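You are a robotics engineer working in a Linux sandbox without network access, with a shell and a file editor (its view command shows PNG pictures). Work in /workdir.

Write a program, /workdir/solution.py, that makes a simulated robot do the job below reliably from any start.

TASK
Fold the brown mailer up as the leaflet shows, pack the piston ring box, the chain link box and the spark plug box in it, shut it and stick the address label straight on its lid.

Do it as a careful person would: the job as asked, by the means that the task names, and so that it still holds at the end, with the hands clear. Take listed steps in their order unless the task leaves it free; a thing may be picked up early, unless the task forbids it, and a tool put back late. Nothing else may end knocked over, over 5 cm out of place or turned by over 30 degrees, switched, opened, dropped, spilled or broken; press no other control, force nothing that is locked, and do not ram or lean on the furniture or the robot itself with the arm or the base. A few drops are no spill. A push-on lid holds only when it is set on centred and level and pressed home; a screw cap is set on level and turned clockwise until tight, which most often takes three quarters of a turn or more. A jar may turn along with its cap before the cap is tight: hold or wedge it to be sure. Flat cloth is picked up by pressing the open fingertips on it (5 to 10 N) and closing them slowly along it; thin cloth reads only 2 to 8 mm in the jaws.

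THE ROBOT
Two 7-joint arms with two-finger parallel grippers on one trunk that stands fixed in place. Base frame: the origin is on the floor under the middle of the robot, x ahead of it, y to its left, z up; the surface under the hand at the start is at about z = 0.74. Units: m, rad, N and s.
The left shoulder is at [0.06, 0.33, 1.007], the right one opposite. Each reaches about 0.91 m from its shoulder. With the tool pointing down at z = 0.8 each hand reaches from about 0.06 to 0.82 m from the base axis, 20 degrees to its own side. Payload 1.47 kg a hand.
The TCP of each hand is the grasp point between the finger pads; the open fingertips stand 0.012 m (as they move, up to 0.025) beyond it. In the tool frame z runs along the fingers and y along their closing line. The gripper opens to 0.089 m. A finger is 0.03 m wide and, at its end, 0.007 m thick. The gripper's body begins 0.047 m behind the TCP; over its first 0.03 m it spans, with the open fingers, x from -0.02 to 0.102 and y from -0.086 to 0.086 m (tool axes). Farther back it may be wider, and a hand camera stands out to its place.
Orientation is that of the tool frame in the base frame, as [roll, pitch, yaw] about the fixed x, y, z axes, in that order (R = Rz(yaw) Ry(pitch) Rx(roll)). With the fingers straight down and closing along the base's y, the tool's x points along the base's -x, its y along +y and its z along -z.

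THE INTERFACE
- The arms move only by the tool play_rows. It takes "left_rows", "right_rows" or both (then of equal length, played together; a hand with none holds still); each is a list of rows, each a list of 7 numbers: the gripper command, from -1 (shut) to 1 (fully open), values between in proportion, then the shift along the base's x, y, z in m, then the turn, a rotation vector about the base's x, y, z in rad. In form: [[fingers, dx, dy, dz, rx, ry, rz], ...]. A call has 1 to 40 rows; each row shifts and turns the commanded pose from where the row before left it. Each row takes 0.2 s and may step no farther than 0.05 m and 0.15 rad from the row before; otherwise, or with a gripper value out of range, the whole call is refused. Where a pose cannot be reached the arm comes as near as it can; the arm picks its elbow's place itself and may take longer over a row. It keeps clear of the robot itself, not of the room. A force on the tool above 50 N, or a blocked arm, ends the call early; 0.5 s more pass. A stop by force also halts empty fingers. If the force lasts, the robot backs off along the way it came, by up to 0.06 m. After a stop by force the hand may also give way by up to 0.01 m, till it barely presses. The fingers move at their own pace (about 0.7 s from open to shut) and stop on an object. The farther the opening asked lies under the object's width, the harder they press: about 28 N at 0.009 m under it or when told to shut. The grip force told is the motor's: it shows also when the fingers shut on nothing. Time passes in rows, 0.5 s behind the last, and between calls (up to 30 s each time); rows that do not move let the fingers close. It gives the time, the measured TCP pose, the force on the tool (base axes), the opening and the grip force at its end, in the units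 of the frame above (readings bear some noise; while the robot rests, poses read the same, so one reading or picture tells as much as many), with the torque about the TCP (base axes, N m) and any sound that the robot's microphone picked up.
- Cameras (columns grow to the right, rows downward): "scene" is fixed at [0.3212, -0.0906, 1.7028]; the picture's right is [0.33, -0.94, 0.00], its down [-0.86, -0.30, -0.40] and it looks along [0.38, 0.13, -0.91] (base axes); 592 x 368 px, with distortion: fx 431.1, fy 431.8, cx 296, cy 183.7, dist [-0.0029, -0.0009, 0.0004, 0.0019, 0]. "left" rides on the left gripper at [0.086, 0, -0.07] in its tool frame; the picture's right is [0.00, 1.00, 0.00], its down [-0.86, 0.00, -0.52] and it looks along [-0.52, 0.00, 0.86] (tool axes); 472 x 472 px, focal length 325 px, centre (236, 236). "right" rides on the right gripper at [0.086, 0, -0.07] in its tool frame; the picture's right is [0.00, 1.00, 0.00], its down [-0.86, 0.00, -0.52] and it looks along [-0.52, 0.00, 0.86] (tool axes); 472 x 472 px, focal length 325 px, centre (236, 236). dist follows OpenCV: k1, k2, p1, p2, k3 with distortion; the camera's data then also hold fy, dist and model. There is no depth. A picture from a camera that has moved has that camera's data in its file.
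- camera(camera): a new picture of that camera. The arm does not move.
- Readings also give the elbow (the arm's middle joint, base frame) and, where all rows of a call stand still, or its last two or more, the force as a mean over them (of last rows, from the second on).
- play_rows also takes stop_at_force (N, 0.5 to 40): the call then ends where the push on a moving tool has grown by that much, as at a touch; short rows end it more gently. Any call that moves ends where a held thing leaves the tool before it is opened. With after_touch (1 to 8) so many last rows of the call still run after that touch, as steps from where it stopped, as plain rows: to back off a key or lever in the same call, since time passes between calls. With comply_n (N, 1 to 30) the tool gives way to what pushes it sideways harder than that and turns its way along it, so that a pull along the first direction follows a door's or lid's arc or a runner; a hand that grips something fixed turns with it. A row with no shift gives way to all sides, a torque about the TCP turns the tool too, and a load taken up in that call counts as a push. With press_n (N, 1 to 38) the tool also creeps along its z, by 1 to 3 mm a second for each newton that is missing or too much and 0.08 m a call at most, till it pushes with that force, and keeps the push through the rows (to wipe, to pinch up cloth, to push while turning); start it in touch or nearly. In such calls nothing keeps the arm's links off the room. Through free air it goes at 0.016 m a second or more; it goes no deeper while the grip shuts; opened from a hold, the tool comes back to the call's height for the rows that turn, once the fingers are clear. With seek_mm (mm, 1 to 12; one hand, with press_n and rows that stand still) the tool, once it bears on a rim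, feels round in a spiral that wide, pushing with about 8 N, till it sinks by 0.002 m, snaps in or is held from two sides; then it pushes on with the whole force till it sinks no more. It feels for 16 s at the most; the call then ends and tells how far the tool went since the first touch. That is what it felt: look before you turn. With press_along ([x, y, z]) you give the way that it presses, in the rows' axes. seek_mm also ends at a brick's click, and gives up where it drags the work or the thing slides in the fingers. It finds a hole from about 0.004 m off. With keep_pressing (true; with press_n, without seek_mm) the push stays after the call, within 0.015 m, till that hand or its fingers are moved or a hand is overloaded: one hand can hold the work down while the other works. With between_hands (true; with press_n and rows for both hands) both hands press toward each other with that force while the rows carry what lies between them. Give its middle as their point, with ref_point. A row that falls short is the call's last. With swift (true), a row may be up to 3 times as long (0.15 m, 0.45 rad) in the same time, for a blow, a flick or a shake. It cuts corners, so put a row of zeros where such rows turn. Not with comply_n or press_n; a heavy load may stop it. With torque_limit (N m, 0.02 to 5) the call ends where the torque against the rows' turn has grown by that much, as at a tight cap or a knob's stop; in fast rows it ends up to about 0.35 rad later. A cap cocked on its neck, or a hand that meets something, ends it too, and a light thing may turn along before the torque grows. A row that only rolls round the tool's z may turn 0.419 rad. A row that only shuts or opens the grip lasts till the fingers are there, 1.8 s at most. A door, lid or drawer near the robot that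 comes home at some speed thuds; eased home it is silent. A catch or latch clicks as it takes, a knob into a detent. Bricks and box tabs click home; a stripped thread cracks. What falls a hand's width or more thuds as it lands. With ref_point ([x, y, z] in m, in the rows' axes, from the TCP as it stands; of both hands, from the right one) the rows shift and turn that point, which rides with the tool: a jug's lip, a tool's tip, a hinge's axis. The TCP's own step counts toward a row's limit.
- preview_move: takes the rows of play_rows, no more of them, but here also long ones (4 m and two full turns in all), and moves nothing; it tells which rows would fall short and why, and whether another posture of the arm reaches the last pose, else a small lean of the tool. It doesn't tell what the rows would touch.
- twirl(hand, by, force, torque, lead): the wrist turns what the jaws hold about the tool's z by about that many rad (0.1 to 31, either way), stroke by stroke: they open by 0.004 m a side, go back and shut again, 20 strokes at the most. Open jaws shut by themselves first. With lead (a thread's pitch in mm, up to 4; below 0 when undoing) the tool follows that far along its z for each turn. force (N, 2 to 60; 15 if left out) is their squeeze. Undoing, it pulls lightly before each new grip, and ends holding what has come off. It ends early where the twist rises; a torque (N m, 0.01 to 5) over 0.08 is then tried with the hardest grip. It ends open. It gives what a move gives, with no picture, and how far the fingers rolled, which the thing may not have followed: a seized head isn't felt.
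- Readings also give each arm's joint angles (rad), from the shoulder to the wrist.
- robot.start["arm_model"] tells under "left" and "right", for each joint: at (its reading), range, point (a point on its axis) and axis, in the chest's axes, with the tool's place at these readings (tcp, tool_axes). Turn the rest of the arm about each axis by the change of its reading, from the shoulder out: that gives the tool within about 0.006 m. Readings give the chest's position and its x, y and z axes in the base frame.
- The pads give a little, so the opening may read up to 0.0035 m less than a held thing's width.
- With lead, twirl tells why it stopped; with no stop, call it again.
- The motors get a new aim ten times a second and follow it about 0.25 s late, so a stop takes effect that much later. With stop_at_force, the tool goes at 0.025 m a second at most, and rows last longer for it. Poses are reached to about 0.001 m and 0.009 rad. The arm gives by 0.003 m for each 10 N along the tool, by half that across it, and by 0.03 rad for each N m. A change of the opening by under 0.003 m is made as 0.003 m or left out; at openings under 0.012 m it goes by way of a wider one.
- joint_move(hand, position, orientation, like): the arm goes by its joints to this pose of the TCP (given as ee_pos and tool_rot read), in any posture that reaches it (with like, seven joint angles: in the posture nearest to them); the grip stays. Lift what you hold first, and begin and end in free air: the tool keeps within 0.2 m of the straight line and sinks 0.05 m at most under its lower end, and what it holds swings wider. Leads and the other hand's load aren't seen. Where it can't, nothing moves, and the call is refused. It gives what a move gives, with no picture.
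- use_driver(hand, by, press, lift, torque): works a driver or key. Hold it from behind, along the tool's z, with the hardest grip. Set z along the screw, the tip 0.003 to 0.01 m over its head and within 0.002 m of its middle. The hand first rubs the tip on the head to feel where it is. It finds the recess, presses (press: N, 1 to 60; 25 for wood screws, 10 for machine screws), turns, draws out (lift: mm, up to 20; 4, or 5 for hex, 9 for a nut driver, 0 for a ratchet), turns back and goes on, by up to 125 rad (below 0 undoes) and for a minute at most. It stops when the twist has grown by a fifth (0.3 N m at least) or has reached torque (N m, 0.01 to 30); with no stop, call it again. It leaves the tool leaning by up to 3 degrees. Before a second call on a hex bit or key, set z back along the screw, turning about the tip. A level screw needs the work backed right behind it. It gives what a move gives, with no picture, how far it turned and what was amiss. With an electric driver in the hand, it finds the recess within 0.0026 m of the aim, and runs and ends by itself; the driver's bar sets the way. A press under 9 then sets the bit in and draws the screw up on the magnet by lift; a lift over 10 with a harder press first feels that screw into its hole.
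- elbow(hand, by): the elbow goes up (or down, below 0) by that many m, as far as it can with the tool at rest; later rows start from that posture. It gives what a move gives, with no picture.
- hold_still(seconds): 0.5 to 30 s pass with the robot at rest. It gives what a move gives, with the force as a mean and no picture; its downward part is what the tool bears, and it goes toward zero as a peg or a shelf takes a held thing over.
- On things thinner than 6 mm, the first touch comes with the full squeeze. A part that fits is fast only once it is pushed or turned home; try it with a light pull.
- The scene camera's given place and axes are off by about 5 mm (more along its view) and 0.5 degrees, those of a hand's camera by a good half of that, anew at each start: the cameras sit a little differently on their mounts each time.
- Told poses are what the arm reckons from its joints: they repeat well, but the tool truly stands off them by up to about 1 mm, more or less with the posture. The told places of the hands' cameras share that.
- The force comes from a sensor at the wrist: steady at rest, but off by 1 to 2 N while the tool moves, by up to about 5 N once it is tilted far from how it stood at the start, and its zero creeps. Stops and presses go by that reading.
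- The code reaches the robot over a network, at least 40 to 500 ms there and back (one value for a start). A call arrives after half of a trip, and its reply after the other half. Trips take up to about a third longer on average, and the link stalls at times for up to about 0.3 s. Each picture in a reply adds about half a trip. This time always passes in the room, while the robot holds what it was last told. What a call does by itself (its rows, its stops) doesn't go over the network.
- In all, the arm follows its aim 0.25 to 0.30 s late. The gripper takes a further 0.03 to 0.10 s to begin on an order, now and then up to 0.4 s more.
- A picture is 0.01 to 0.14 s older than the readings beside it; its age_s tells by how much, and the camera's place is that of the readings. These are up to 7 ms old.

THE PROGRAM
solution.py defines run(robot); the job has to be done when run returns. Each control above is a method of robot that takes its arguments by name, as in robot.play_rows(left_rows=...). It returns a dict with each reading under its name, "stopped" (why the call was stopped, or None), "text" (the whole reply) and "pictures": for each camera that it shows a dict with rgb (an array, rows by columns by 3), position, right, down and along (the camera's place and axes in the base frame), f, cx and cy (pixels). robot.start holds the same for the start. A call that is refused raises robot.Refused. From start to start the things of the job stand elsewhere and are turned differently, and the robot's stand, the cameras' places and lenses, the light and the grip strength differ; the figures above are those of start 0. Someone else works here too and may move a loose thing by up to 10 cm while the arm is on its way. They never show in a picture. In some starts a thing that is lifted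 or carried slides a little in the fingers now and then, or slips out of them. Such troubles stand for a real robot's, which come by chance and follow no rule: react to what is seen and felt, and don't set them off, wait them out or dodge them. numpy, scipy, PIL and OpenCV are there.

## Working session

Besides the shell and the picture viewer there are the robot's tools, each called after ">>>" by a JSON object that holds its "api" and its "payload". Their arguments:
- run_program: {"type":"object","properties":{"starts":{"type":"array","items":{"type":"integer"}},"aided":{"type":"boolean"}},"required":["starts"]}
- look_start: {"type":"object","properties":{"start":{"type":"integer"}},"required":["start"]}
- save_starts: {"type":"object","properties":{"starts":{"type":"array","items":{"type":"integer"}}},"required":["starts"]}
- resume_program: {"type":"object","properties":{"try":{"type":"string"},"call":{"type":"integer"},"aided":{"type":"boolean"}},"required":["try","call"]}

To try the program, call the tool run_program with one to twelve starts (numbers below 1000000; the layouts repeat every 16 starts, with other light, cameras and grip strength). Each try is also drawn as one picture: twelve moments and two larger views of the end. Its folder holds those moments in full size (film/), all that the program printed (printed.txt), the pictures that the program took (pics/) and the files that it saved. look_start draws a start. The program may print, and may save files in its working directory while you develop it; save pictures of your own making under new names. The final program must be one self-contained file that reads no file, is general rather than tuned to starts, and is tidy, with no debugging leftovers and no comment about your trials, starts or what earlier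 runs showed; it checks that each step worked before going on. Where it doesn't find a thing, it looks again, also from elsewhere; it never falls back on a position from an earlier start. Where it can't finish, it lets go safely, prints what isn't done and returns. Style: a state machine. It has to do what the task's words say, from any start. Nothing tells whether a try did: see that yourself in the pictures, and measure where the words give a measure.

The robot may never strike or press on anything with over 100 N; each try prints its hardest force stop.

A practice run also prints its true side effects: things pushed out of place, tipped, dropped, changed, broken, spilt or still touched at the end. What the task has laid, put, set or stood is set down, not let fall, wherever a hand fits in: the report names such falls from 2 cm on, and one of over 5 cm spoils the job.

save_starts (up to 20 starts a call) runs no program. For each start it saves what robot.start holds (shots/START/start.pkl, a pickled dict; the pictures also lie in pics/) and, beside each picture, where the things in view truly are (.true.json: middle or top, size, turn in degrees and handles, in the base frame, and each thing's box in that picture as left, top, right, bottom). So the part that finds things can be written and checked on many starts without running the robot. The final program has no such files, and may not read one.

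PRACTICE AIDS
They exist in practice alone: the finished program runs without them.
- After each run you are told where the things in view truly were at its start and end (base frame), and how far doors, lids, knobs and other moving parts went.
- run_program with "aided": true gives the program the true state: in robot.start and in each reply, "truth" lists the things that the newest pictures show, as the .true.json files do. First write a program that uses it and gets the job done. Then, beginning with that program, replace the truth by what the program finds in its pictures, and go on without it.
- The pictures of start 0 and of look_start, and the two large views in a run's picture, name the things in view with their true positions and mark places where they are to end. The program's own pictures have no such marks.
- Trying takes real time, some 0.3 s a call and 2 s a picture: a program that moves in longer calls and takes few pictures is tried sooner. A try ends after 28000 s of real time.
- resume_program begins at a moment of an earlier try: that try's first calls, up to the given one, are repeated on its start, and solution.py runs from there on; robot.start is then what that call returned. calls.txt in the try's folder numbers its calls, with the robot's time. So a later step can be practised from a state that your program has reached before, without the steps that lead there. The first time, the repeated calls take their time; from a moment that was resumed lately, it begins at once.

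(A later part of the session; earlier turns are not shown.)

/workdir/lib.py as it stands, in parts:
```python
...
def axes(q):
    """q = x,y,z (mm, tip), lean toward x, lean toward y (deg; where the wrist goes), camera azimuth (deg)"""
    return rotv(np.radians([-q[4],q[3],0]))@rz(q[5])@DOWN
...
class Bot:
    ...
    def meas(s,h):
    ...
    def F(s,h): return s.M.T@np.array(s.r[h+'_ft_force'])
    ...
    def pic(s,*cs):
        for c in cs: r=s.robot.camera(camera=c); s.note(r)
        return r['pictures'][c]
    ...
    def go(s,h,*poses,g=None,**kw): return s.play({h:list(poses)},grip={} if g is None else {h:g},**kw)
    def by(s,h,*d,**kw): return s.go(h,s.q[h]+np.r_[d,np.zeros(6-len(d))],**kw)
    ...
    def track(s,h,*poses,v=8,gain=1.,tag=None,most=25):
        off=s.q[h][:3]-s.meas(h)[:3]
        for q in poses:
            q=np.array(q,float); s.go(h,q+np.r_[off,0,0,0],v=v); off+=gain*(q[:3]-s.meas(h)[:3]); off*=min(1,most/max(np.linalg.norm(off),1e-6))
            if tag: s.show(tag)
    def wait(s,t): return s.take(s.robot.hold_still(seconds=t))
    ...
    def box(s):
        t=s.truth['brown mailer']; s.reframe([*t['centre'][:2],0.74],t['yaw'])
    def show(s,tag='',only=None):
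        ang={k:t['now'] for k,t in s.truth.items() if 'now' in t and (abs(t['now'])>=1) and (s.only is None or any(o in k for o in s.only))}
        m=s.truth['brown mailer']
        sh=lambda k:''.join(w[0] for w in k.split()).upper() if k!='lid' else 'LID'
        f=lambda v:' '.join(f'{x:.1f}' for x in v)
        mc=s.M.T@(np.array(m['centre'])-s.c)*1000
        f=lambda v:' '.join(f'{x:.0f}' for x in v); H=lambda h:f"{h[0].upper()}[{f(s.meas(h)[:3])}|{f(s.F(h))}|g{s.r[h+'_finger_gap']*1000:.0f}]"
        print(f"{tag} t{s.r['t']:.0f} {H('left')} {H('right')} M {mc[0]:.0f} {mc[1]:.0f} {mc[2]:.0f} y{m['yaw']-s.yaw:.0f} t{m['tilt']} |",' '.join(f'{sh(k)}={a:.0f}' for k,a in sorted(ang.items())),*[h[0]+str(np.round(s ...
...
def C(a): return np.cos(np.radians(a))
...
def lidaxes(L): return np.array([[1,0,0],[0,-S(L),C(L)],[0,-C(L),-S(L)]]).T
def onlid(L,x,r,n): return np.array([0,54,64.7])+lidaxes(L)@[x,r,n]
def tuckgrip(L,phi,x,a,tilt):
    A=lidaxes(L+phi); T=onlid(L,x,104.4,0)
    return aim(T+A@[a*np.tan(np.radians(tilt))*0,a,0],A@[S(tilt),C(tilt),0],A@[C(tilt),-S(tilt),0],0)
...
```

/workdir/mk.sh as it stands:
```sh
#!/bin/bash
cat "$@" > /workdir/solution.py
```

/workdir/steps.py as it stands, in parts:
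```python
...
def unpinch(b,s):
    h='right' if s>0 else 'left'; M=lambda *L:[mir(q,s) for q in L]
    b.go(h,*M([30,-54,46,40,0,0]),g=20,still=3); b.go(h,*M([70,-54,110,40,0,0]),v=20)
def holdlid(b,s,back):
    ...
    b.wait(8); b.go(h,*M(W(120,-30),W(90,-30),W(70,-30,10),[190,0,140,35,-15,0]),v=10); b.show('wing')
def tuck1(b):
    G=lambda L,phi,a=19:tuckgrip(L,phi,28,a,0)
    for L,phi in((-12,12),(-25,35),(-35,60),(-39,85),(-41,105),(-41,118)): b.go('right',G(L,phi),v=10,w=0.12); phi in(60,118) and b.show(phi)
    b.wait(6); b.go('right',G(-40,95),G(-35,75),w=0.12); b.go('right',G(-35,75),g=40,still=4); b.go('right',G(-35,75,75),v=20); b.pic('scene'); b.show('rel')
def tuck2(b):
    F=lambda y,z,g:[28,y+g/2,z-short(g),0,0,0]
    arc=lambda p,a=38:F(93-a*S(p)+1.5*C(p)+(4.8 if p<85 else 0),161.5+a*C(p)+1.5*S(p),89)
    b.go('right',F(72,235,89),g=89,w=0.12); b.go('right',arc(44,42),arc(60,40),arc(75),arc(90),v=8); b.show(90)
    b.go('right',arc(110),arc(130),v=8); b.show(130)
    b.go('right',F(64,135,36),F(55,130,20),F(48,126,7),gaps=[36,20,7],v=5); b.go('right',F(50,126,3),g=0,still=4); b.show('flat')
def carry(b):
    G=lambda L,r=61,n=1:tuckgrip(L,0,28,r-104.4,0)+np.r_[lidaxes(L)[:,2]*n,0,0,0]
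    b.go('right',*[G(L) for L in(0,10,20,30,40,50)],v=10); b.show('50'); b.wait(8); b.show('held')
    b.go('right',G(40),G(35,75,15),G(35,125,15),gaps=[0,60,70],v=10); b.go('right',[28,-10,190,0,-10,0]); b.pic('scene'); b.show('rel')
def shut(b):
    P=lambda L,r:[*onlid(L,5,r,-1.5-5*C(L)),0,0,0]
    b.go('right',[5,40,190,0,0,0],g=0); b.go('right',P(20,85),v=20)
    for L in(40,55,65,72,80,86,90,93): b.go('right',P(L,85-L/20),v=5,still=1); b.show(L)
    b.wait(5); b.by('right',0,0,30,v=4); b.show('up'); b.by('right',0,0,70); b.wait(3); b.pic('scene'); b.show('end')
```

>>> {"api": "resume_program", "payload": {"try": "060_start13", "call": 298, "aided": true}}

```text
start 13: the program ran to its end; ended at 793 s after 61 calls; force stops 0; side effects: parcel front is still touched; parcel lid is still touched; parcel flap is still touched; picture: runs/066_start13/film.png
truly, at the start (base frame, m): brown mailer middle [0.459, -0.053, 0.741], turned -94.0 degrees; piston ring box middle [0.447, 0.264, 0.748], turned -10.0 degrees; brown mailer inside top [0.463, -0.053, 0.743], turned -94.0 degrees; chain link box middle [0.726, 0.177, 0.748], turned 61.0 degrees; spark plug box middle [0.581, 0.235, 0.75], turned -64.0 degrees; address label middle [0.638, -0.281, 0.815], turned -114.0 degrees; brown mailer right outer wall middle [0.45, -0.175, 0.741], turned to -0.0 degrees (shut 90.0, open 0.0); brown mailer right wall top middle [0.447, -0.21, 0.741], turned to 0.0 degrees (shut 90.0, open 0.0); brown mailer right front ear middle [0.367, -0.158, 0.741], turned to -0.0 degrees (shut 90.0, open 0.0); brown mailer right inner wall middle [0.445, -0.244, 0.741], turned to 0.0 degrees (shut 90.0, open 0.0); brown mailer right back ear middle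 [0.535, -0.17, 0.741], turned to 0.0 degrees (shut 90.0, open 0.0); brown mailer front wall middle [0.374, -0.047, 0.741], turned to 0.0 degrees (shut 90.0, open 0.0); brown mailer left inner wall middle [0.473, 0.138, 0.741], turned to 0.0 degrees (shut 90.0, open 0.0); new cylinder barrel middle [0.44, 0.428, 0.778], turned -90.0 degrees; brown mailer back wall middle [0.544, -0.059, 0.741], turned to -0.0 degrees (shut 90.0, open 0.0); brown mailer left wall top middle [0.47, 0.104, 0.741], turned to 0.0 degrees (shut 90.0, open 0.0)
truly, at the end (base frame, m): brown mailer middle [0.437, -0.052, 0.741], turned -89.0 degrees; piston ring box middle [0.457, -0.028, 0.751], turned -89.0 degrees; brown mailer inside top [0.441, -0.052, 0.743], turned -89.0 degrees; chain link box middle [0.458, -0.089, 0.751], turned 1.0 degrees; spark plug box middle [0.409, -0.053, 0.753], turned -89.0 degrees; address label middle [0.638, -0.281, 0.815], turned -114.0 degrees; brown mailer tuck flap middle [0.487, -0.051, 0.881], turned to 172.0 degrees (shut 90.0, open 0.0); brown mailer lid middle [0.491, -0.051, 0.857], turned to -0.6 degrees (shut 90.0, open 0.0); brown mailer front wall middle [0.383, -0.053, 0.773], turned to 89.7 degrees (shut 90.0, open 0.0); brown mailer left front ear middle [0.405, 0.035, 0.772], turned to 89.5 degrees (shut 90.0, open 0.0); brown mailer right lid wing middle [0.469, -0.131, 0.857], turned to 91.1 degrees (shut 90.0, open 0.0); brown mailer left wall top middle [0.436, 0.036, 0.805], turned to 79.9 degrees (shut 90.0, open 0.0); brown mailer left inner wall middle [0.436, 0.032, 0.775], turned to 99.3 degrees (shut 90.0, open 0.0); brown mailer left outer wall middle [0.436, 0.039, 0.773], turned to 89.6 degrees (shut 90.0, open 0.0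); brown mailer left lid wing middle [0.467, 0.027, 0.857], turned to 92.9 degrees (shut 90.0, open 0.0); brown mailer right wall top middle [0.439, -0.14, 0.805], turned to 83.5 degrees (shut 90.0, open 0.0)
truly, parts that move: brown mailer right outer wall turns from 90 (shut) to 0 (open) degrees: -0 at the start, -0 to 89.6 on the way, 89.6 at the end; brown mailer right wall top turns from 90 (shut) to 0 (open) degrees: 0 at the start, 0 to 84.1 on the way, 83.5 at the end; brown mailer right front ear turns from 90 (shut) to 0 (open) degrees: -0 at the start, -0 to 89.5 on the way, 89.5 at the end; brown mailer right inner wall turns from 90 (shut) to 0 (open) degrees: 0 at the start, 0 to 95.5 on the way, 95.5 at the end; brown mailer right back ear turns from 90 (shut) to 0 (open) degrees: 0 at the start, 0 to 0 on the way, 0 at the end; brown mailer front wall turns from 90 (shut) to 0 (open) degrees: 0 at the start, 0 to 91 on the way, 89.7 at the end; brown mailer left inner wall turns from 90 (shut) to 0 (open) degrees: 0 at the start, 0 to 99.3 on the way, 99.3 at the end; brown mailer back wall turns from 90 (shut) to 0 (open) degrees: -0 at the start, -0 to 91 on the way, 89.6 at the end
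0 t652 L[-0 -10 150|0 0 -0|g89] R[260 -62 147|0 0 -0|g0] M 0 0 1 y0 t0 | LID=-31 l[ 2.8 -0.8 -1.7 1.8 -0.8 1.3 -1.8] r[-0.9 -0.7 0.9 2.6 0.6 1.1 1.1]
left [ 0.33 -0.21 -0.01  2.13 -0.01  1.22  1.92]
right [ 0.04 -0.37  0.01  2.36  0.    1.15  1.6 ]
lid t678 L[-15 54 188|1 0 -0|g3] R[30 -54 46|-0 -1 1|g3] M 0 1 3 y0 t2 | LID=-4 TF=1 l[ 0.5 0.3 0.2 1.7 -0.1 1.1 2.3] r[ 0.4 0.1 -0.  2.6 1.3 0.7 0.8]
150 t694 L[-15 55 189|-1 1 -0|g3] R[59 31 110|2 -2 1|g0] M -1 -4 4 y0 t2 | LID=-8 RLW=153 TF=4 l[ 0.5 0.3 0.2 1.7 -0.1 1.1 2.3] r[ 0.4 -0.1 0.  2.6 1.9 0.3 0.2]
wing t707 L[-15 54 189|-0 0 -0|g3] R[191 -0 141|1 -0 1|g0] M -0 -4 4 y0 t2 | LID=-7 RLW=91 TF=4 l[ 0.5 0.3 0.2 1.7 -0.1 1.1 2.3] r[ 0.2 -0.3 -0.2 2.7 0.9 0.7 0.8]
lid t719 L[-190 40 231|-0 -0 -0|g60] R[29 54 189|0 0 0|g3] M -0 -4 2 y0 t1 | LID=-5 RLW=91 TF=3 l[ 0.3 -0.1 0.  2.2 0.3 1.1 1.8] r[ 0.2 0.1 0.3 2. -0.  1.1 2.1]
150 t731 L[-60 32 111|-2 -2 -2|g0] R[29 54 189|1 1 0|g3] M 1 -8 2 y0 t1 | LLW=156 LID=-7 RLW=91 TF=5 l[ 0.6 0.1 0.1 2.3 2.4 0.1 -0.1] r[ 0.2 0.1 0.3 2. -0.  1.1 2.1]
wing t744 L[-191 0 141|0 -1 -1|g0] R[29 53 189|-0 -0 0|g3] M -0 -7 2 y0 t1 | LLW=93 LID=-7 RLW=91 TF=4 l[ 0.4 -0.3 -0.1 2.7 1.1 0.5 1. ] r[ 0.2 0.1 0.3 2. -0.  1.1 2.1]
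60 t756 L[-30 -53 47|-1 2 0|g3] R[28 106 170|2 -1 3|g3] M 0 1 2 y0 t0 | LLW=93 LID=-29 RLW=91 TF=56 r[ 0.2 0.  0.3 2.2 -0.4 0.5 2.4]
118 t762 L[-31 -54 47|-2 0 1|g3] R[28 103 151|2 -0 5|g3] M 0 1 1 y0 t0 | LLW=93 LID=-37 RLW=91 TF=115 r[ 2.  1.3 -1.2 2.6 0.4 -0.6 2.7]
rel t775 L[-30 -54 47|-0 -0 0|g3] R[28 65 208|0 -0 1|g40] M 0 0 1 y0 t0 | LLW=93 LID=-22 RLW=91 TF=68 r[ 2.6 0.5 -2.  2.5 0.1 0.2 2.2]
90 t781 L[-30 -54 47|-0 -1 0|g3] R[27 98 153|-0 0 4|g89] M 1 -0 1 y0 t0 | LLW=93 LID=-16 RLW=91 TF=108 r[ 2.7 -0.5 -2.  1.8 -0.5 1.1 2.4]
130 t783 L[-30 -54 47|-1 -1 1|g3] R[28 106 128|1 -0 5|g89] M 1 -0 1 y0 t0 | LLW=93 LID=-25 RLW=91 TF=143 r[ 2.7 -0.6 -2.1 1.8 -0.6 1.1 2.4]
flat t793 L[-30 -54 47|-1 -0 0|g3] R[27 52 131|2 0 10|g8] M 0 0 1 y0 t0 | LLW=93 RLW=91 TF=172 r[ 2.6 -0.4 -1.9 2. -0.5 1.  2.4]
```

```bash
cd /workdir && tail -1 runs/066_start13/calls.txt; cat > e.py <<'E'
def run(robot):
    b=Bot(robot); b.only=('lid','tuck'); b.joints=('right',); b.box(); b.g['right']=-1; b.q['right']=np.array([28,51.5,125,0,0,0.])
    unpinch(b,-1); b.go('left',[-200,-54,160,-20,0,180]); b.pic('scene'); b.show('free'); carry(b); b.joints=(); shut(b)
E
./mk.sh lib.py steps.py e.py
```

```text
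359 792.8 s play_rows
```

>>> {"api": "resume_program", "payload": {"try": "066_start13", "call": 359, "aided": true}}

```text
start 13: the program crashed; ended at 830 s after 16 calls; force stops 1, the hardest at 55 N; side effects: parcel lid is still touched; picture: runs/067_start13/film.png
truly, at the start (base frame, m): brown mailer middle [0.459, -0.053, 0.741], turned -94.0 degrees; piston ring box middle [0.447, 0.264, 0.748], turned -10.0 degrees; brown mailer inside top [0.463, -0.053, 0.743], turned -94.0 degrees; chain link box middle [0.726, 0.177, 0.748], turned 61.0 degrees; spark plug box middle [0.581, 0.235, 0.75], turned -64.0 degrees; address label middle [0.638, -0.281, 0.815], turned -114.0 degrees; brown mailer right outer wall middle [0.45, -0.175, 0.741], turned to -0.0 degrees (shut 90.0, open 0.0); brown mailer right wall top middle [0.447, -0.21, 0.741], turned to 0.0 degrees (shut 90.0, open 0.0); brown mailer right front ear middle [0.367, -0.158, 0.741], turned to -0.0 degrees (shut 90.0, open 0.0); brown mailer right inner wall middle [0.445, -0.244, 0.741], turned to 0.0 degrees (shut 90.0, open 0.0); brown mailer right back ear middle [0.535, -0.17, 0.741], turned to 0.0 degrees (shut 90.0, open 0.0); brown mailer front wall middle [0.374, -0.047, 0.741], turned to 0.0 degrees (shut 90.0, open 0.0); brown mailer left inner wall middle [0.473, 0.138, 0.741], turned to 0.0 degrees (shut 90.0, open 0.0); new cylinder barrel middle [0.44, 0.428, 0.778], turned -90.0 degrees; brown mailer back wall middle [0.544, -0.059, 0.741], turned to -0.0 degrees (shut 90.0, open 0.0); brown mailer left wall top middle [0.47, 0.104, 0.741], turned to 0.0 degrees (shut 90.0, open 0.0)
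truly, at the end (base frame, m): brown mailer middle [0.364, -0.055, 0.741], turned -88.0 degrees; piston ring box middle [0.381, -0.032, 0.751], turned -90.0 degrees; brown mailer inside top [0.368, -0.055, 0.743], turned -88.0 degrees; chain link box middle [0.383, -0.094, 0.751], turned 1.0 degrees; spark plug box middle [0.334, -0.057, 0.753], turned -88.0 degrees; address label middle [0.638, -0.281, 0.815], turned -114.0 degrees; brown mailer lid middle [0.398, -0.054, 0.853], turned to 20.4 degrees (shut 90.0, open 0.0); brown mailer tuck flap middle [0.356, -0.055, 0.886], turned to 104.1 degrees (shut 90.0, open 0.0); brown mailer right lid wing middle [0.379, -0.134, 0.845], turned to 90.9 degrees (shut 90.0, open 0.0); brown mailer back wall middle [0.417, -0.053, 0.773], turned to 90.7 degrees (shut 90.0, open 0.0); brown mailer left lid wing middle [0.374, 0.031, 0.845], turned to 75.7 degrees (shut 90.0, open 0.0); brown mailer right wall top middle [0.367, -0.143, 0.805], turned to 83.4 degrees (shut 90.0, open 0.0); brown mailer left wall top middle [0.361, 0.033, 0.804], turned to 94.0 degrees (shut 90.0, open 0.0); brown mailer right back ear middle [0.396, -0.142, 0.771], turned to 89.5 degrees (shut 90.0, open 0.0); brown mailer right inner wall middle [0.366, -0.139, 0.774], turned to 95.9 degrees (shut 90.0, open 0.0); brown mailer left inner wall middle [0.361, 0.029, 0.773], turned to 85.4 degrees (shut 90.0, open 0.0)
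truly, parts that move: brown mailer right outer wall turns from 90 (shut) to 0 (open) degrees: -0 at the start, -0 to 89.6 on the way, 89.6 at the end; brown mailer right wall top turns from 90 (shut) to 0 (open) degrees: 0 at the start, 0 to 84.1 on the way, 83.4 at the end; brown mailer right front ear turns from 90 (shut) to 0 (open) degrees: -0 at the start, -0 to 89.5 on the way, 89.5 at the end; brown mailer right inner wall turns from 90 (shut) to 0 (open) degrees: 0 at the start, 0 to 95.9 on the way, 95.9 at the end; brown mailer right back ear turns from 90 (shut) to 0 (open) degrees: 0 at the start, 0 to 89.5 on the way, 89.5 at the end; brown mailer front wall turns from 90 (shut) to 0 (open) degrees: 0 at the start, 0 to 91 on the way, 89.7 at the end; brown mailer left inner wall turns from 90 (shut) to 0 (open) degrees: 0 at the start, 0 to 99.3 on the way, 85.4 at the end; brown mailer back wall turns from 90 (shut) to 0 (open) degrees: -0 at the start, -0 to 91.2 on the way, 90.7 at the end
]
held t810 L[-200 -55 160|-0 -0 -1|g20] R[24 13 119|-1 9 33|g32] M -3 -18 3 y-1 t1 | LLW=73 LID=22 RLW=91 TF=172 r[ 2.4 0.7 -1.6 2.8 -0. -0.2 2.6]
rel t816 L[-200 -54 160|-0 -0 -1|g20] R[29 -10 192|1 -0 1|g70] M 1 -31 2 y-1 t0 | LLW=75 LID=4 RLW=91 TF=104 r[ 2.7 0.3 -2.2 2.3 0.3 0.9 2. ]
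40 t822 L[-200 -54 160|-0 -0 -1|g20] R[6 5 133|1 1 1|g0] M 1 -45 2 y-1 t0 | LLW=75 LID=12 RLW=91 TF=104
55 t824 L[-200 -54 160|-0 -0 -1|g20] R[5 -11 118|0 0 1|g0] M 2 -67 1 y2 t0 | LLW=75 LID=10 RLW=91 TF=104
65 t826 L[-200 -54 160|-0 -0 -1|g20] R[5 -18 107|1 -1 7|g0] M 2 -67 1 y2 t0 | LLW=75 LID=19 RLW=91 TF=104
72 t828 L[-200 -55 160|-0 -0 -1|g20] R[4 -20 105|7 -2 27|g0] M 2 -67 1 y2 t0 | LLW=76 LID=21 RLW=91 TF=104
   STOPPED stopped in row 4 (right hand): the force on the tool passed its limit at 55 N (the reading
stop t829 L[-200 -54 160|-0 0 -1|g20] R[3 -20 105|1 -0 4|g0] M 2 -73 1 y1 t0 | LLW=76 LID=20 RLW=91 TF=104
Traceback (most recent call last):
  File "solution.py", line 303, in run
    unpinch(b,-1); b.go('left',[-200,-54,160,-20,0,180]); b.pic('scene'); b.show('free'); carry(b); b.joints=(); shut(b)
                                                                                                                 ~~~~^^^
  File "solution.py", line 299, in shut
    for L in(40,55,65,72,80,86,90,93): b.go('right',P(L,85-L/20),v=5,still=1); b.show(L)
                                       ~~~~^^^^^^^^^^^^^^^^^^^^^^^^^^^^^^^^^^
  File "solution.py", line 104, in go
    def go(s,h,*poses,g=None,**kw): return s.play({h:list(poses)},grip={} if g is None else {h:g},**kw)
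                                           ~~~~~~^^^^^^^^^^^^^^^^^^^^^^^^^^^^^^^^^^^^^^^^^^^^^^^^^^^^^^
  File "solution.py", line 82, in play
    r=s.take(s.robot.play_rows(**{h+'_rows':s.rows(s.q[h],seq[h][a:a+40],gs[h][a:a+40]) for h in hs},**kw))
  File "solution.py", line 53, in take
    if r.get('stopped') and 'as was asked' not in r['stopped']: print('   STOPPED',r['stopped'][:90]); 'held thing' in r['stopped'] or s.show('stop'); assert s.lax or 'held thing' in r['stopped']
                                                                                                                                                              ^^^^^^^^^^^^^^^^^^^^^^^^^^^^^^^^^^^^^
AssertionError
```

```bash
cd /workdir && head -5 runs/067_start13/printed.txt | cut -c1-200; ls runs/067_start13/film
```

```text
free t798 L[-200 -55 160|-0 -0 -1|g20] R[27 52 131|2 0 9|g8] M -1 2 1 y-1 t0 | LLW=75 RLW=91 TF=172 r[ 2.6 -0.4 -1.9 2. -0.5 1.  2.4]
50 t802 L[-200 -55 160|0 -0 -1|g20] R[24 13 120|-2 10 36|g32] M -3 -16 3 y-1 t2 | LLW=75 LID=23 RLW=91 TF=172 r[ 2.4 0.7 -1.6 2.8 -0. -0.2 2.6]
held t810 L[-200 -55 160|-0 -0 -1|g20] R[24 13 119|-1 9 33|g32] M -3 -18 3 y-1 t1 | LLW=73 LID=22 RLW=91 TF=172 r[ 2.4 0.7 -1.6 2.8 -0. -0.2 2.6]
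rel t816 L[-200 -54 160|-0 -0 -1|g20] R[29 -10 192|1 -0 1|g70] M 1 -31 2 y-1 t0 | LLW=75 LID=4 RLW=91 TF=104 r[ 2.7 0.3 -2.2 2.3 0.3 0.9 2. ]
40 t822 L[-200 -54 160|-0 -0 -1|g20] R[6 5 133|1 1 1|g0] M 1 -45 2 y-1 t0 | LLW=75 LID=12 RLW=91 TF=104
00_651s.png
01_686s.png
02_686s.png
03_724s.png
04_724s.png
05_768s.png
06_768s.png
07_798s.png
08_798s.png
09_816s.png
10_816s.png
11_830s.png
```

View /workdir/runs/067_start13/film.png

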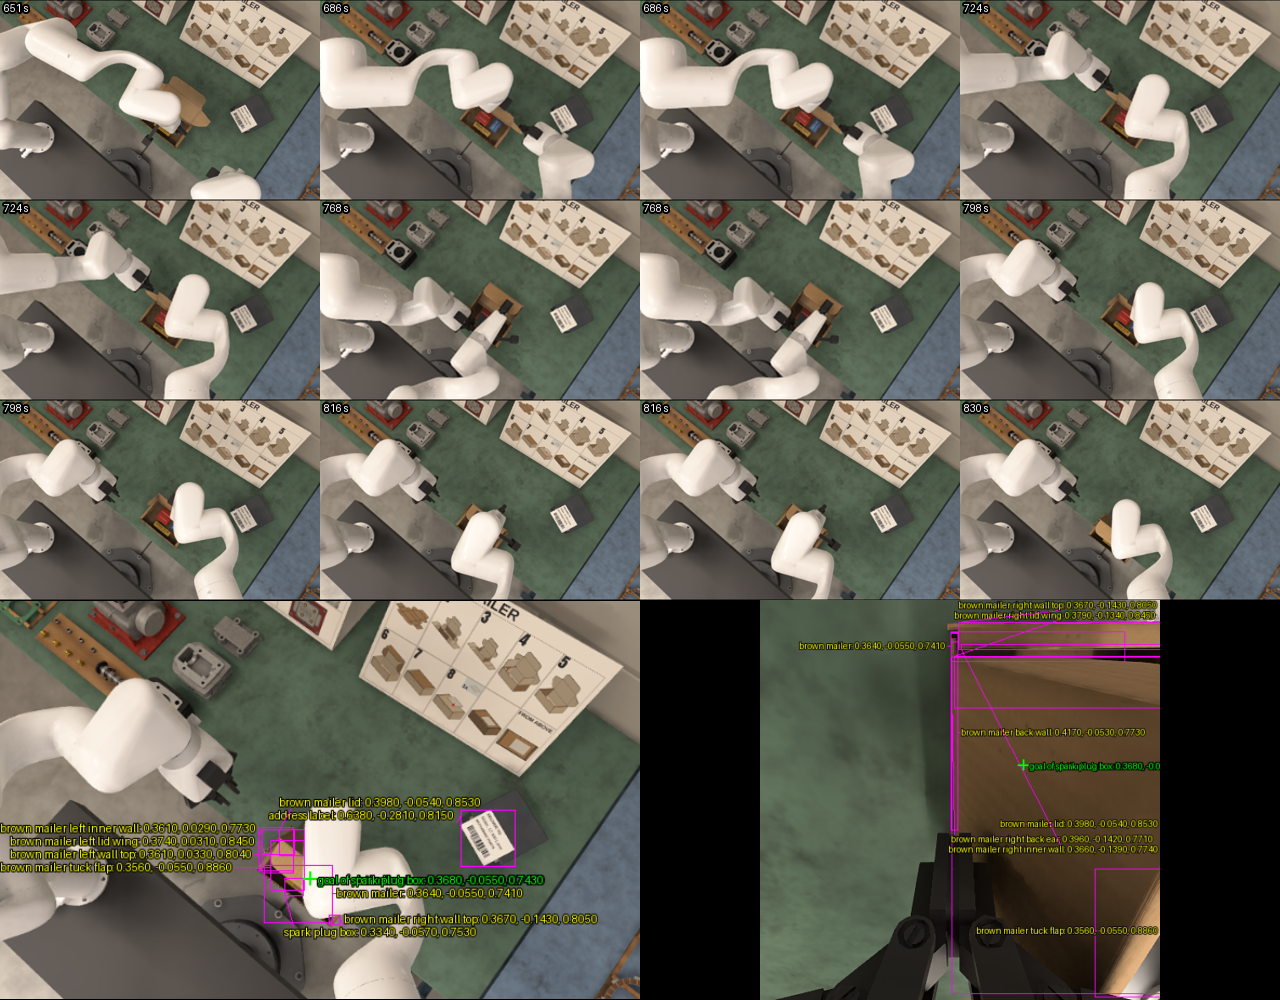

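```bash
cd /workdir; python3 - <<'E'
s=open('/workdir/steps.py').read()
s=s.replace("b.go(h,*M([30,-54,46,40,0,0]),g=20,still=3); b.go(h,*M([70,-54,110,40,0,0]),v=20)","b.go(h,*M([30,-54,46,40,0,0]),g=14,still=3); b.go(h,*M([30,-56,80,40,0,0],[30,-85,90,40,0,0],[130,-85,130,30,0,0]),v=15)")
open('/workdir/steps.py','w').write(s)
E
./mk.sh lib.py steps.py e.py
```

```text
(no output)
```

>>> {"api": "resume_program", "payload": {"try": "066_start13", "call": 359, "aided": true}}

```text
start 13: the program crashed; ended at 831 s after 17 calls; force stops 1, the hardest at 54 N; side effects: parcel lid is still touched; picture: runs/068_start13/film.png
truly, at the start (base frame, m): brown mailer middle [0.459, -0.053, 0.741], turned -94.0 degrees; piston ring box middle [0.447, 0.264, 0.748], turned -10.0 degrees; brown mailer inside top [0.463, -0.053, 0.743], turned -94.0 degrees; chain link box middle [0.726, 0.177, 0.748], turned 61.0 degrees; spark plug box middle [0.581, 0.235, 0.75], turned -64.0 degrees; address label middle [0.638, -0.281, 0.815], turned -114.0 degrees; brown mailer right outer wall middle [0.45, -0.175, 0.741], turned to -0.0 degrees (shut 90.0, open 0.0); brown mailer right wall top middle [0.447, -0.21, 0.741], turned to 0.0 degrees (shut 90.0, open 0.0); brown mailer right front ear middle [0.367, -0.158, 0.741], turned to -0.0 degrees (shut 90.0, open 0.0); brown mailer right inner wall middle [0.445, -0.244, 0.741], turned to 0.0 degrees (shut 90.0, open 0.0); brown mailer right back ear middle [0.535, -0.17, 0.741], turned to 0.0 degrees (shut 90.0, open 0.0); brown mailer front wall middle [0.374, -0.047, 0.741], turned to 0.0 degrees (shut 90.0, open 0.0); brown mailer left inner wall middle [0.473, 0.138, 0.741], turned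 to 0.0 degrees (shut 90.0, open 0.0); new cylinder barrel middle [0.44, 0.428, 0.778], turned -90.0 degrees; brown mailer back wall middle [0.544, -0.059, 0.741], turned to -0.0 degrees (shut 90.0, open 0.0); brown mailer left wall top middle [0.47, 0.104, 0.741], turned to 0.0 degrees (shut 90.0, open 0.0)
truly, at the end (base frame, m): brown mailer middle [0.429, -0.052, 0.741], turned -90.0 degrees; address label middle [0.638, -0.281, 0.815], turned -114.0 degrees; brown mailer lid middle [0.436, -0.052, 0.83], turned to 60.1 degrees (shut 90.0, open 0.0); brown mailer tuck flap middle [0.377, -0.052, 0.83], turned to 90.9 degrees (shut 90.0, open 0.0); brown mailer right lid wing middle [0.425, -0.131, 0.81], turned to 91.0 degrees (shut 90.0, open 0.0); brown mailer right wall top middle [0.429, -0.14, 0.805], turned to 83.2 degrees (shut 90.0, open 0.0); brown mailer front wall middle [0.375, -0.052, 0.773], turned to 89.3 degrees (shut 90.0, open 0.0); brown mailer back wall middle [0.483, -0.052, 0.773], turned to 90.9 degrees (shut 90.0, open 0.0); brown mailer left wall top middle [0.429, 0.036, 0.805], turned to 79.5 degrees (shut 90.0, open 0.0); brown mailer right inner wall middle [0.429, -0.136, 0.774], turned to 96.1 degrees (shut 90.0, open 0.0); brown mailer left inner wall middle [0.429, 0.032, 0.775], turned to 99.8 degrees (shut 90.0, open 0.0); brown mailer right outer wall middle [0.429, -0.143, 0.773], turned to 89.6 degrees (shut 90.0, open 0.0); brown mailer right front ear middle [0.399, -0.14, 0.772], turned to 89.5 degrees (shut 90.0, open 0.0); brown mailer left outer wall middle [0.429, 0.039, 0.773], turned to 89.7 degrees (shut 90.0, open 0.0); new cylinder barrel middle [0.44, 0.428, 0.778], turned -90.0 degrees; new cylinder head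 middle [0.567, 0.428, 0.766], turned -90.0 degrees
truly, parts that move: brown mailer right outer wall turns from 90 (shut) to 0 (open) degrees: -0 at the start, -0 to 89.6 on the way, 89.6 at the end; brown mailer right wall top turns from 90 (shut) to 0 (open) degrees: 0 at the start, 0 to 83.5 on the way, 83.2 at the end; brown mailer right front ear turns from 90 (shut) to 0 (open) degrees: -0 at the start, -0 to 89.5 on the way, 89.5 at the end; brown mailer right inner wall turns from 90 (shut) to 0 (open) degrees: 0 at the start, 0 to 96.1 on the way, 96.1 at the end; brown mailer right back ear turns from 90 (shut) to 0 (open) degrees: 0 at the start, 0 to 89.5 on the way, 89.5 at the end; brown mailer front wall turns from 90 (shut) to 0 (open) degrees: 0 at the start, 0 to 89.7 on the way, 89.3 at the end; brown mailer left inner wall turns from 90 (shut) to 0 (open) degrees: 0 at the start, 0 to 99.8 on the way, 99.8 at the end; brown mailer back wall turns from 90 (shut) to 0 (open) degrees: -0 at the start, -0 to 91.2 on the way, 90.9 at the end
8 RLW=91 TF=172 r[ 2.4 0.7 -1.5 2.8 0. -0.2 2.7]
rel t817 L[-200 -54 160|-0 -0 -1|g14] R[28 -10 191|0 -0 0|g70] M 1 2 1 y-1 t0 | LLW=91 LID=22 RLW=91 TF=104 r[ 2.7 0.3 -2.2 2.3 0.3 0.9 2. ]
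40 t823 L[-200 -54 160|-0 -0 -1|g14] R[5 4 134|0 0 1|g0] M 1 -3 2 y-2 t0 | LLW=91 LID=37 RLW=91 TF=104
55 t825 L[-200 -54 160|-0 -0 -1|g14] R[6 -11 117|1 0 2|g0] M 1 -6 1 y-1 t0 | LLW=91 LID=49 RLW=91 TF=104
65 t826 L[-200 -54 160|-0 -0 -1|g14] R[5 -17 107|1 0 8|g0] M 1 -6 1 y-1 t0 | LLW=91 LID=57 RLW=91 TF=104
72 t828 L[-200 -54 160|-0 -0 -1|g14] R[4 -17 104|5 2 23|g0] M 1 -6 1 y-1 t0 | LLW=91 LID=58 RLW=91 TF=99
80 t830 L[-200 -55 160|-0 -0 -1|g14] R[4 -14 101|10 5 42|g0] M 1 -6 1 y-1 t0 | LLW=91 LID=64 RLW=91 TF=90
   STOPPED stopped in row 3 (right hand): the force on the tool passed its limit at 54 N (the reading
stop t831 L[-200 -54 160|-0 -0 -1|g14] R[5 -10 99|1 1 2|g0] M 1 -7 1 y-1 t0 | LLW=91 LID=61 RLW=91 TF=91
Traceback (most recent call last):
  File "solution.py", line 303, in run
    unpinch(b,-1); b.go('left',[-200,-54,160,-20,0,180]); b.pic('scene'); b.show('free'); carry(b); b.joints=(); shut(b)
                                                                                                                 ~~~~^^^
  File "solution.py", line 299, in shut
    for L in(40,55,65,72,80,86,90,93): b.go('right',P(L,85-L/20),v=5,still=1); b.show(L)
                                       ~~~~^^^^^^^^^^^^^^^^^^^^^^^^^^^^^^^^^^
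  File "solution.py", line 104, in go
    def go(s,h,*poses,g=None,**kw): return s.play({h:list(poses)},grip={} if g is None else {h:g},**kw)
                                           ~~~~~~^^^^^^^^^^^^^^^^^^^^^^^^^^^^^^^^^^^^^^^^^^^^^^^^^^^^^^
  File "solution.py", line 82, in play
    r=s.take(s.robot.play_rows(**{h+'_rows':s.rows(s.q[h],seq[h][a:a+40],gs[h][a:a+40]) for h in hs},**kw))
  File "solution.py", line 53, in take
    if r.get('stopped') and 'as was asked' not in r['stopped']: print('   STOPPED',r['stopped'][:90]); 'held thing' in r['stopped'] or s.show('stop'); assert s.lax or 'held thing' in r['stopped']
                                                                                                                                                              ^^^^^^^^^^^^^^^^^^^^^^^^^^^^^^^^^^^^^
AssertionError
```

```bash
cd /workdir && grep -n "" runs/068_start13/calls.txt | tail -18 | cut -d: -f2- | tr '\n' ';'; grep -E '^(50|held)' runs/068_start13/printed.txt | cut -c1-140; python3 - <<'E'
s=open('/workdir/steps.py').read()
s=s[:s.index('def shut(')]+'''def shut(b):
    P=lambda L,r=85:[*(onlid(L,20,r,-1.5-5*C(L))+[0,0,4]),15,0,0]
    b.go('right',[20,40,190,15,0,0],g=0); b.go('right',P(20),v=20); b.go('right',P(40),P(54),v=6,still=1); b.show(54)
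    for L in range(57,75,3):
        b.go('right',P(L),v=5,still=1); b.show(L)
        if b.F('right')[2]>4.5: break
    b.pic('scene'); b.box()
    b.go('left',[-120,-90,120,-25,-20,180],[-30,-75,80,-25,-20,180],g=0); b.go('right',P(L-3),v=5)
    b.go('left',[-30,-49,78,-25,-20,180],v=4,still=1); b.show('poke')
    b.go('right',P(L+9),v=4,still=1); b.show('in'); assert b.F('right')[2]<8
    b.go('left',[-30,-80,82,-25,-20,180],[-170,-90,140,-25,-10,180]); b.pic('scene')
    for L in(80,88,92,95,98): 
        b.go('right',P(L,90),v=5,still=1); b.show(L)
        if b.F('right')[2]>12: break
    b.wait(8); b.by('right',0,0,30,v=4); b.show('up'); b.by('right',0,0,70); b.wait(3); b.pic('scene'); b.show('end')
'''
open('/workdir/steps.py','w').write(s)
E
cat > e.py <<'E'
def run(robot):
    b=Bot(robot); b.only=('lid','tuck'); b.box(); shut(b)
E
./mk.sh lib.py steps.py e.py
```

```text
359 792.8 s play_rows;360 794.4 s play_rows;361 798.1 s play_rows;362 799.5 s play_rows;363 799.7 s camera;364 803.4 s play_rows;365 812.1 s hold_still;366 815.4 s play_rows;367 817.2 s play_rows;368 817.5 s camera;369 818.9 s play_rows;370 820.2 s play_rows;371 822.6 s play_rows;372 824.6 s play_rows;373 826.4 s play_rows;374 828.2 s play_rows;375 829.8 s play_rows;376 831.0 s play_rows;50 t803 L[-200 -54 160|-0 -0 -1|g14] R[28 6 106|1 0 2|g8] M 1 5 2 y0 t0 | LLW=91 LID=48 RLW=91 TF=172 r[ 2.4 0.7 -1.5 2.8 0. -0.2 2.7]
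held t812 L[-200 -54 160|-0 -0 -1|g14] R[28 6 106|1 -0 2|g8] M 0 5 2 y0 t0 | LLW=91 LID=48 RLW=91 TF=172 r[ 2.4 0.7 -1.5 2.8 0. -0.2 2.7]
```

>>> {"api": "resume_program", "payload": {"try": "068_start13", "call": 368, "aided": true}}

```text
start 13: the program ran to its end; ended at 864 s after 24 calls; force stops 0; side effects: none; picture: runs/069_start13/film.png
truly, at the start (base frame, m): brown mailer middle [0.459, -0.053, 0.741], turned -94.0 degrees; piston ring box middle [0.447, 0.264, 0.748], turned -10.0 degrees; brown mailer inside top [0.463, -0.053, 0.743], turned -94.0 degrees; chain link box middle [0.726, 0.177, 0.748], turned 61.0 degrees; spark plug box middle [0.581, 0.235, 0.75], turned -64.0 degrees; address label middle [0.638, -0.281, 0.815], turned -114.0 degrees; brown mailer right outer wall middle [0.45, -0.175, 0.741], turned to -0.0 degrees (shut 90.0, open 0.0); brown mailer right wall top middle [0.447, -0.21, 0.741], turned to 0.0 degrees (shut 90.0, open 0.0); brown mailer right front ear middle [0.367, -0.158, 0.741], turned to -0.0 degrees (shut 90.0, open 0.0); brown mailer right inner wall middle [0.445, -0.244, 0.741], turned to 0.0 degrees (shut 90.0, open 0.0); brown mailer right back ear middle [0.535, -0.17, 0.741], turned to 0.0 degrees (shut 90.0, open 0.0); brown mailer front wall middle [0.374, -0.047, 0.741], turned to 0.0 degrees (shut 90.0, open 0.0); brown mailer left inner wall middle [0.473, 0.138, 0.741], turned to 0.0 degrees (shut 90.0, open 0.0); new cylinder barrel middle [0.44, 0.428, 0.778], turned -90.0 degrees; brown mailer back wall middle [0.544, -0.059, 0.741], turned to -0.0 degrees (shut 90.0, open 0.0); brown mailer left wall top middle [0.47, 0.104, 0.741], turned to 0.0 degrees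 (shut 90.0, open 0.0)
truly, at the end (base frame, m): brown mailer middle [0.423, -0.06, 0.741], turned -110.0 degrees; address label middle [0.638, -0.281, 0.815], turned -114.0 degrees; brown mailer lid middle [0.429, -0.062, 0.828], turned to 61.9 degrees (shut 90.0, open 0.0); brown mailer tuck flap middle [0.38, -0.044, 0.824], turned to 105.7 degrees (shut 90.0, open 0.0); brown mailer right lid wing middle [0.392, -0.133, 0.808], turned to 90.9 degrees (shut 90.0, open 0.0); brown mailer right wall top middle [0.394, -0.142, 0.805], turned to 83.3 degrees (shut 90.0, open 0.0); brown mailer front wall middle [0.372, -0.042, 0.773], turned to 89.4 degrees (shut 90.0, open 0.0); brown mailer right inner wall middle [0.395, -0.139, 0.774], turned to 96.0 degrees (shut 90.0, open 0.0); brown mailer right outer wall middle [0.393, -0.146, 0.773], turned to 89.6 degrees (shut 90.0, open 0.0); brown mailer left wall top middle [0.453, 0.023, 0.805], turned to 79.7 degrees (shut 90.0, open 0.0); brown mailer back wall middle [0.474, -0.078, 0.773], turned to 91.1 degrees (shut 90.0, open 0.0); brown mailer left inner wall middle [0.452, 0.019, 0.775], turned to 99.6 degrees (shut 90.0, open 0.0); brown mailer left outer wall middle [0.454, 0.026, 0.773], turned to 89.6 degrees (shut 90.0, open 0.0); new cylinder barrel middle [0.44, 0.428, 0.778], turned -90.0 degrees; new cylinder head middle [0.567, 0.428, 0.766], turned -90.0 degrees; label feeder middle [0.682, -0.301, 0.777], turned -114.0 degrees
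truly, parts that move: brown mailer right outer wall turns from 90 (shut) to 0 (open) degrees: -0 at the start, -0 to 89.6 on the way, 89.6 at the end; brown mailer right wall top turns from 90 (shut) to 0 (open) degrees: 0 at the start, 0 to 83.5 on the way, 83.3 at the end; brown mailer right front ear turns from 90 (shut) to 0 (open) degrees: -0 at the start, -0 to -0 on the way, -0 at the end; brown mailer right inner wall turns from 90 (shut) to 0 (open) degrees: 0 at the start, 0 to 96 on the way, 96 at the end; brown mailer right back ear turns from 90 (shut) to 0 (open) degrees: 0 at the start, 0 to 89.5 on the way, 89.5 at the end; brown mailer front wall turns from 90 (shut) to 0 (open) degrees: 0 at the start, 0 to 89.7 on the way, 89.4 at the end; brown mailer left inner wall turns from 90 (shut) to 0 (open) degrees: 0 at the start, 0 to 99.6 on the way, 99.6 at the end; brown mailer back wall turns from 90 (shut) to 0 (open) degrees: -0 at the start, -0 to 91.3 on the way, 91.1 at the end
54 t824 L[-200 -59 160|-0 -0 -1|g14] R[20 -12 123|0 0 2|g0] M 1 -8 1 y-2 t0 | LLW=91 LID=48 RLW=91 TF=104
57 t825 L[-200 -59 160|-0 -0 -1|g14] R[20 -15 119|1 0 2|g0] M -0 -8 1 y-2 t0 | LLW=91 LID=50 RLW=91 TF=104
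60 t826 L[-200 -59 160|-0 -0 -1|g14] R[20 -17 115|0 0 3|g0] M 1 -9 1 y-2 t0 | LLW=91 LID=53 RLW=91 TF=104
63 t827 L[-200 -59 160|-0 -0 -1|g14] R[20 -20 111|0 -0 3|g0] M 1 -10 1 y-3 t0 | LLW=91 LID=56 RLW=91 TF=104
66 t828 L[-200 -60 160|-0 -0 -1|g14] R[20 -21 109|1 -0 7|g0] M 1 -10 1 y-3 t0 | LLW=91 LID=57 RLW=91 TF=104
poke t835 L[-30 -50 78|0 -1 -2|g0] R[20 -20 111|0 0 2|g0] M 2 -7 1 y-9 t0 | LLW=91 LID=56 RLW=91 TF=120
in t837 L[-30 -50 77|-1 -2 -3|g0] R[20 -27 95|1 2 4|g0] M 7 -3 1 y-15 t0 | LLW=91 LID=69 RLW=91 TF=115
80 t841 L[-170 -90 139|-0 -1 -1|g0] R[19 -33 87|-0 -0 3|g0] M 7 -7 1 y-16 t0 | LLW=91 LID=75 RLW=91 TF=104
88 t842 L[-170 -90 139|0 -1 -1|g0] R[20 -36 74|1 1 2|g0] M 7 -8 1 y-16 t0 | LLW=91 LID=85 RLW=91 TF=103
92 t844 L[-170 -90 139|0 -1 -1|g0] R[20 -36 68|0 -0 3|g0] M 7 -8 1 y-16 t0 | LLW=91 LID=90 RLW=91 TF=100
95 t845 L[-170 -91 139|-0 -1 -1|g0] R[19 -35 66|2 -3 11|g0] M 7 -7 1 y-16 t0 | LLW=91 LID=92 RLW=91 TF=99
98 t846 L[-170 -91 139|0 -0 -1|g0] R[18 -33 65|4 -6 24|g0] M 6 -5 1 y-17 t0 | LLW=91 LID=92 RLW=91 TF=99
up t858 L[-170 -90 139|-0 -0 -1|g0] R[20 -36 87|0 0 1|g0] M 6 -6 1 y-17 t0 | LLW=91 LID=76 RLW=91 TF=101
end t864 L[-170 -90 139|-0 -0 -1|g0] R[20 -36 157|0 -1 1|g0] M 6 -6 1 y-17 t0 | LLW=91 LID=62 RLW=91 TF=106
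```

```bash
cd /workdir
grep camera runs/066_start13/calls.txt | tail -3; python3 - <<'E'
s=open('/workdir/steps.py').read()
s=s[:s.index('def tuck1(')]+'''def tuck1(b):
    G=lambda L,phi,a=19,t=0:tuckgrip(L,phi,28,a,t)
    b.go('right',*[G(*a) for a in((-12,12),(-25,35),(-35,60),(-39,85),(-40,104))],v=10,w=0.12,still=1); b.show('max')
    b.go('right',G(-37,85),G(-30,60),w=0.12); b.go('right',G(-28,56),g=40,still=3); b.go('right',G(-28,56,70),v=20); b.pic('scene'); b.show('rel')
def onflap(L,phi,a,lean,x=15):
    p=onlid(L,x,104.4,0)+lidaxes(L+phi)@[0,a,-1.5]; k=np.clip((L+phi-90+lean)/12,-1,1); R=axes([0,0,0,0,lean,0])
    e=R[:,1]*np.sign(R[1,1]); n=-lidaxes(L+phi)[:,2]
    return np.r_[p+lidaxes(L+phi)[:,1]*4.8*(-1)-e*4.8*0+n*(4.8*abs(e@n)),0,lean,0]
def tuckin(b):
    P=onflap
    b.go('right',P(-22,54,42,0)+[0,10,40,0,0,0],g=0,w=0.12); b.go('right',P(-24,52,42,0)+[0,3,3,0,0,0],v=10); b.go('right',P(-12,62,42,0),P(-5,82,42,0),v=6,still=1); b.show('on')
    unpinch(b,-1); b.go('left',[-190,-60,170,0,0,180],[-190,90,170,0,0,90],w=0.14,g=89); b.pic('scene'); b.show('free')
    b.go('right',P(10,84,42,-10),P(22,84,42,-18),P(35,84,42,-28),v=8,still=1); b.show('35')
    b.go('left',[0,95,120,0,0,90],[0,80,25,0,0,90],[0,71,25,0,0,90],v=20); b.pic('scene'); b.show('fence')
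    for L,phi in((40,98),(45,109),(55,109),(62,109),(68,109)):
        b.track('right',P(L,phi,40,-40),v=5,tag=L)
    b.go('right',b.meas('right')+[0,-25,12,0,0,0],v=5); b.show('off')
    b.go('right',[5,-60,140,0,-10,0],[5,-25,140,0,0,0],w=0.12); b.go('left',[0,90,100,0,0,90],[-190,90,170,0,0,90]); b.pic('scene'); b.show('in')
    for z in(95,80,70,66,62):
        b.go('right',[5,-33,z,0,0,0],v=5,still=1); b.show(z)
        if b.F('right')[2]>12: break
    b.wait(8); b.by('right',0,0,30,v=4); b.show('up'); b.by('right',0,0,70); b.wait(20); b.pic('scene'); b.show('end')
'''
open('/workdir/steps.py','w').write(s)
E
cat > e.py <<'E'
def run(robot):
    b=Bot(robot); b.only=('lid','tuck'); b.box(); tuck1(b); tuckin(b)
E
./mk.sh lib.py steps.py e.py; python3 -c "
exec(open('lib.py').read());exec(open('steps.py').read())
for a in((-24,52,42,0),(-5,82,42,0),(35,84,42,-28),(45,109,40,-40),(55,109,40,-40),(68,109,40,-40)): print(onflap(*a).round())"
```

```text
326 712.4 s camera
343 750.8 s camera
354 775.2 s camera
[ 15.  84. 196.   0.   0.   0.]
[ 15.  27. 180.   0.   0.   0.]
[ 15. -39. 134.   0. -28.   0.]
[ 15. -38. 108.   0. -40.   0.]
[ 15. -45.  92.   0. -40.   0.]
[ 15. -50.  69.   0. -40.   0.]
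```

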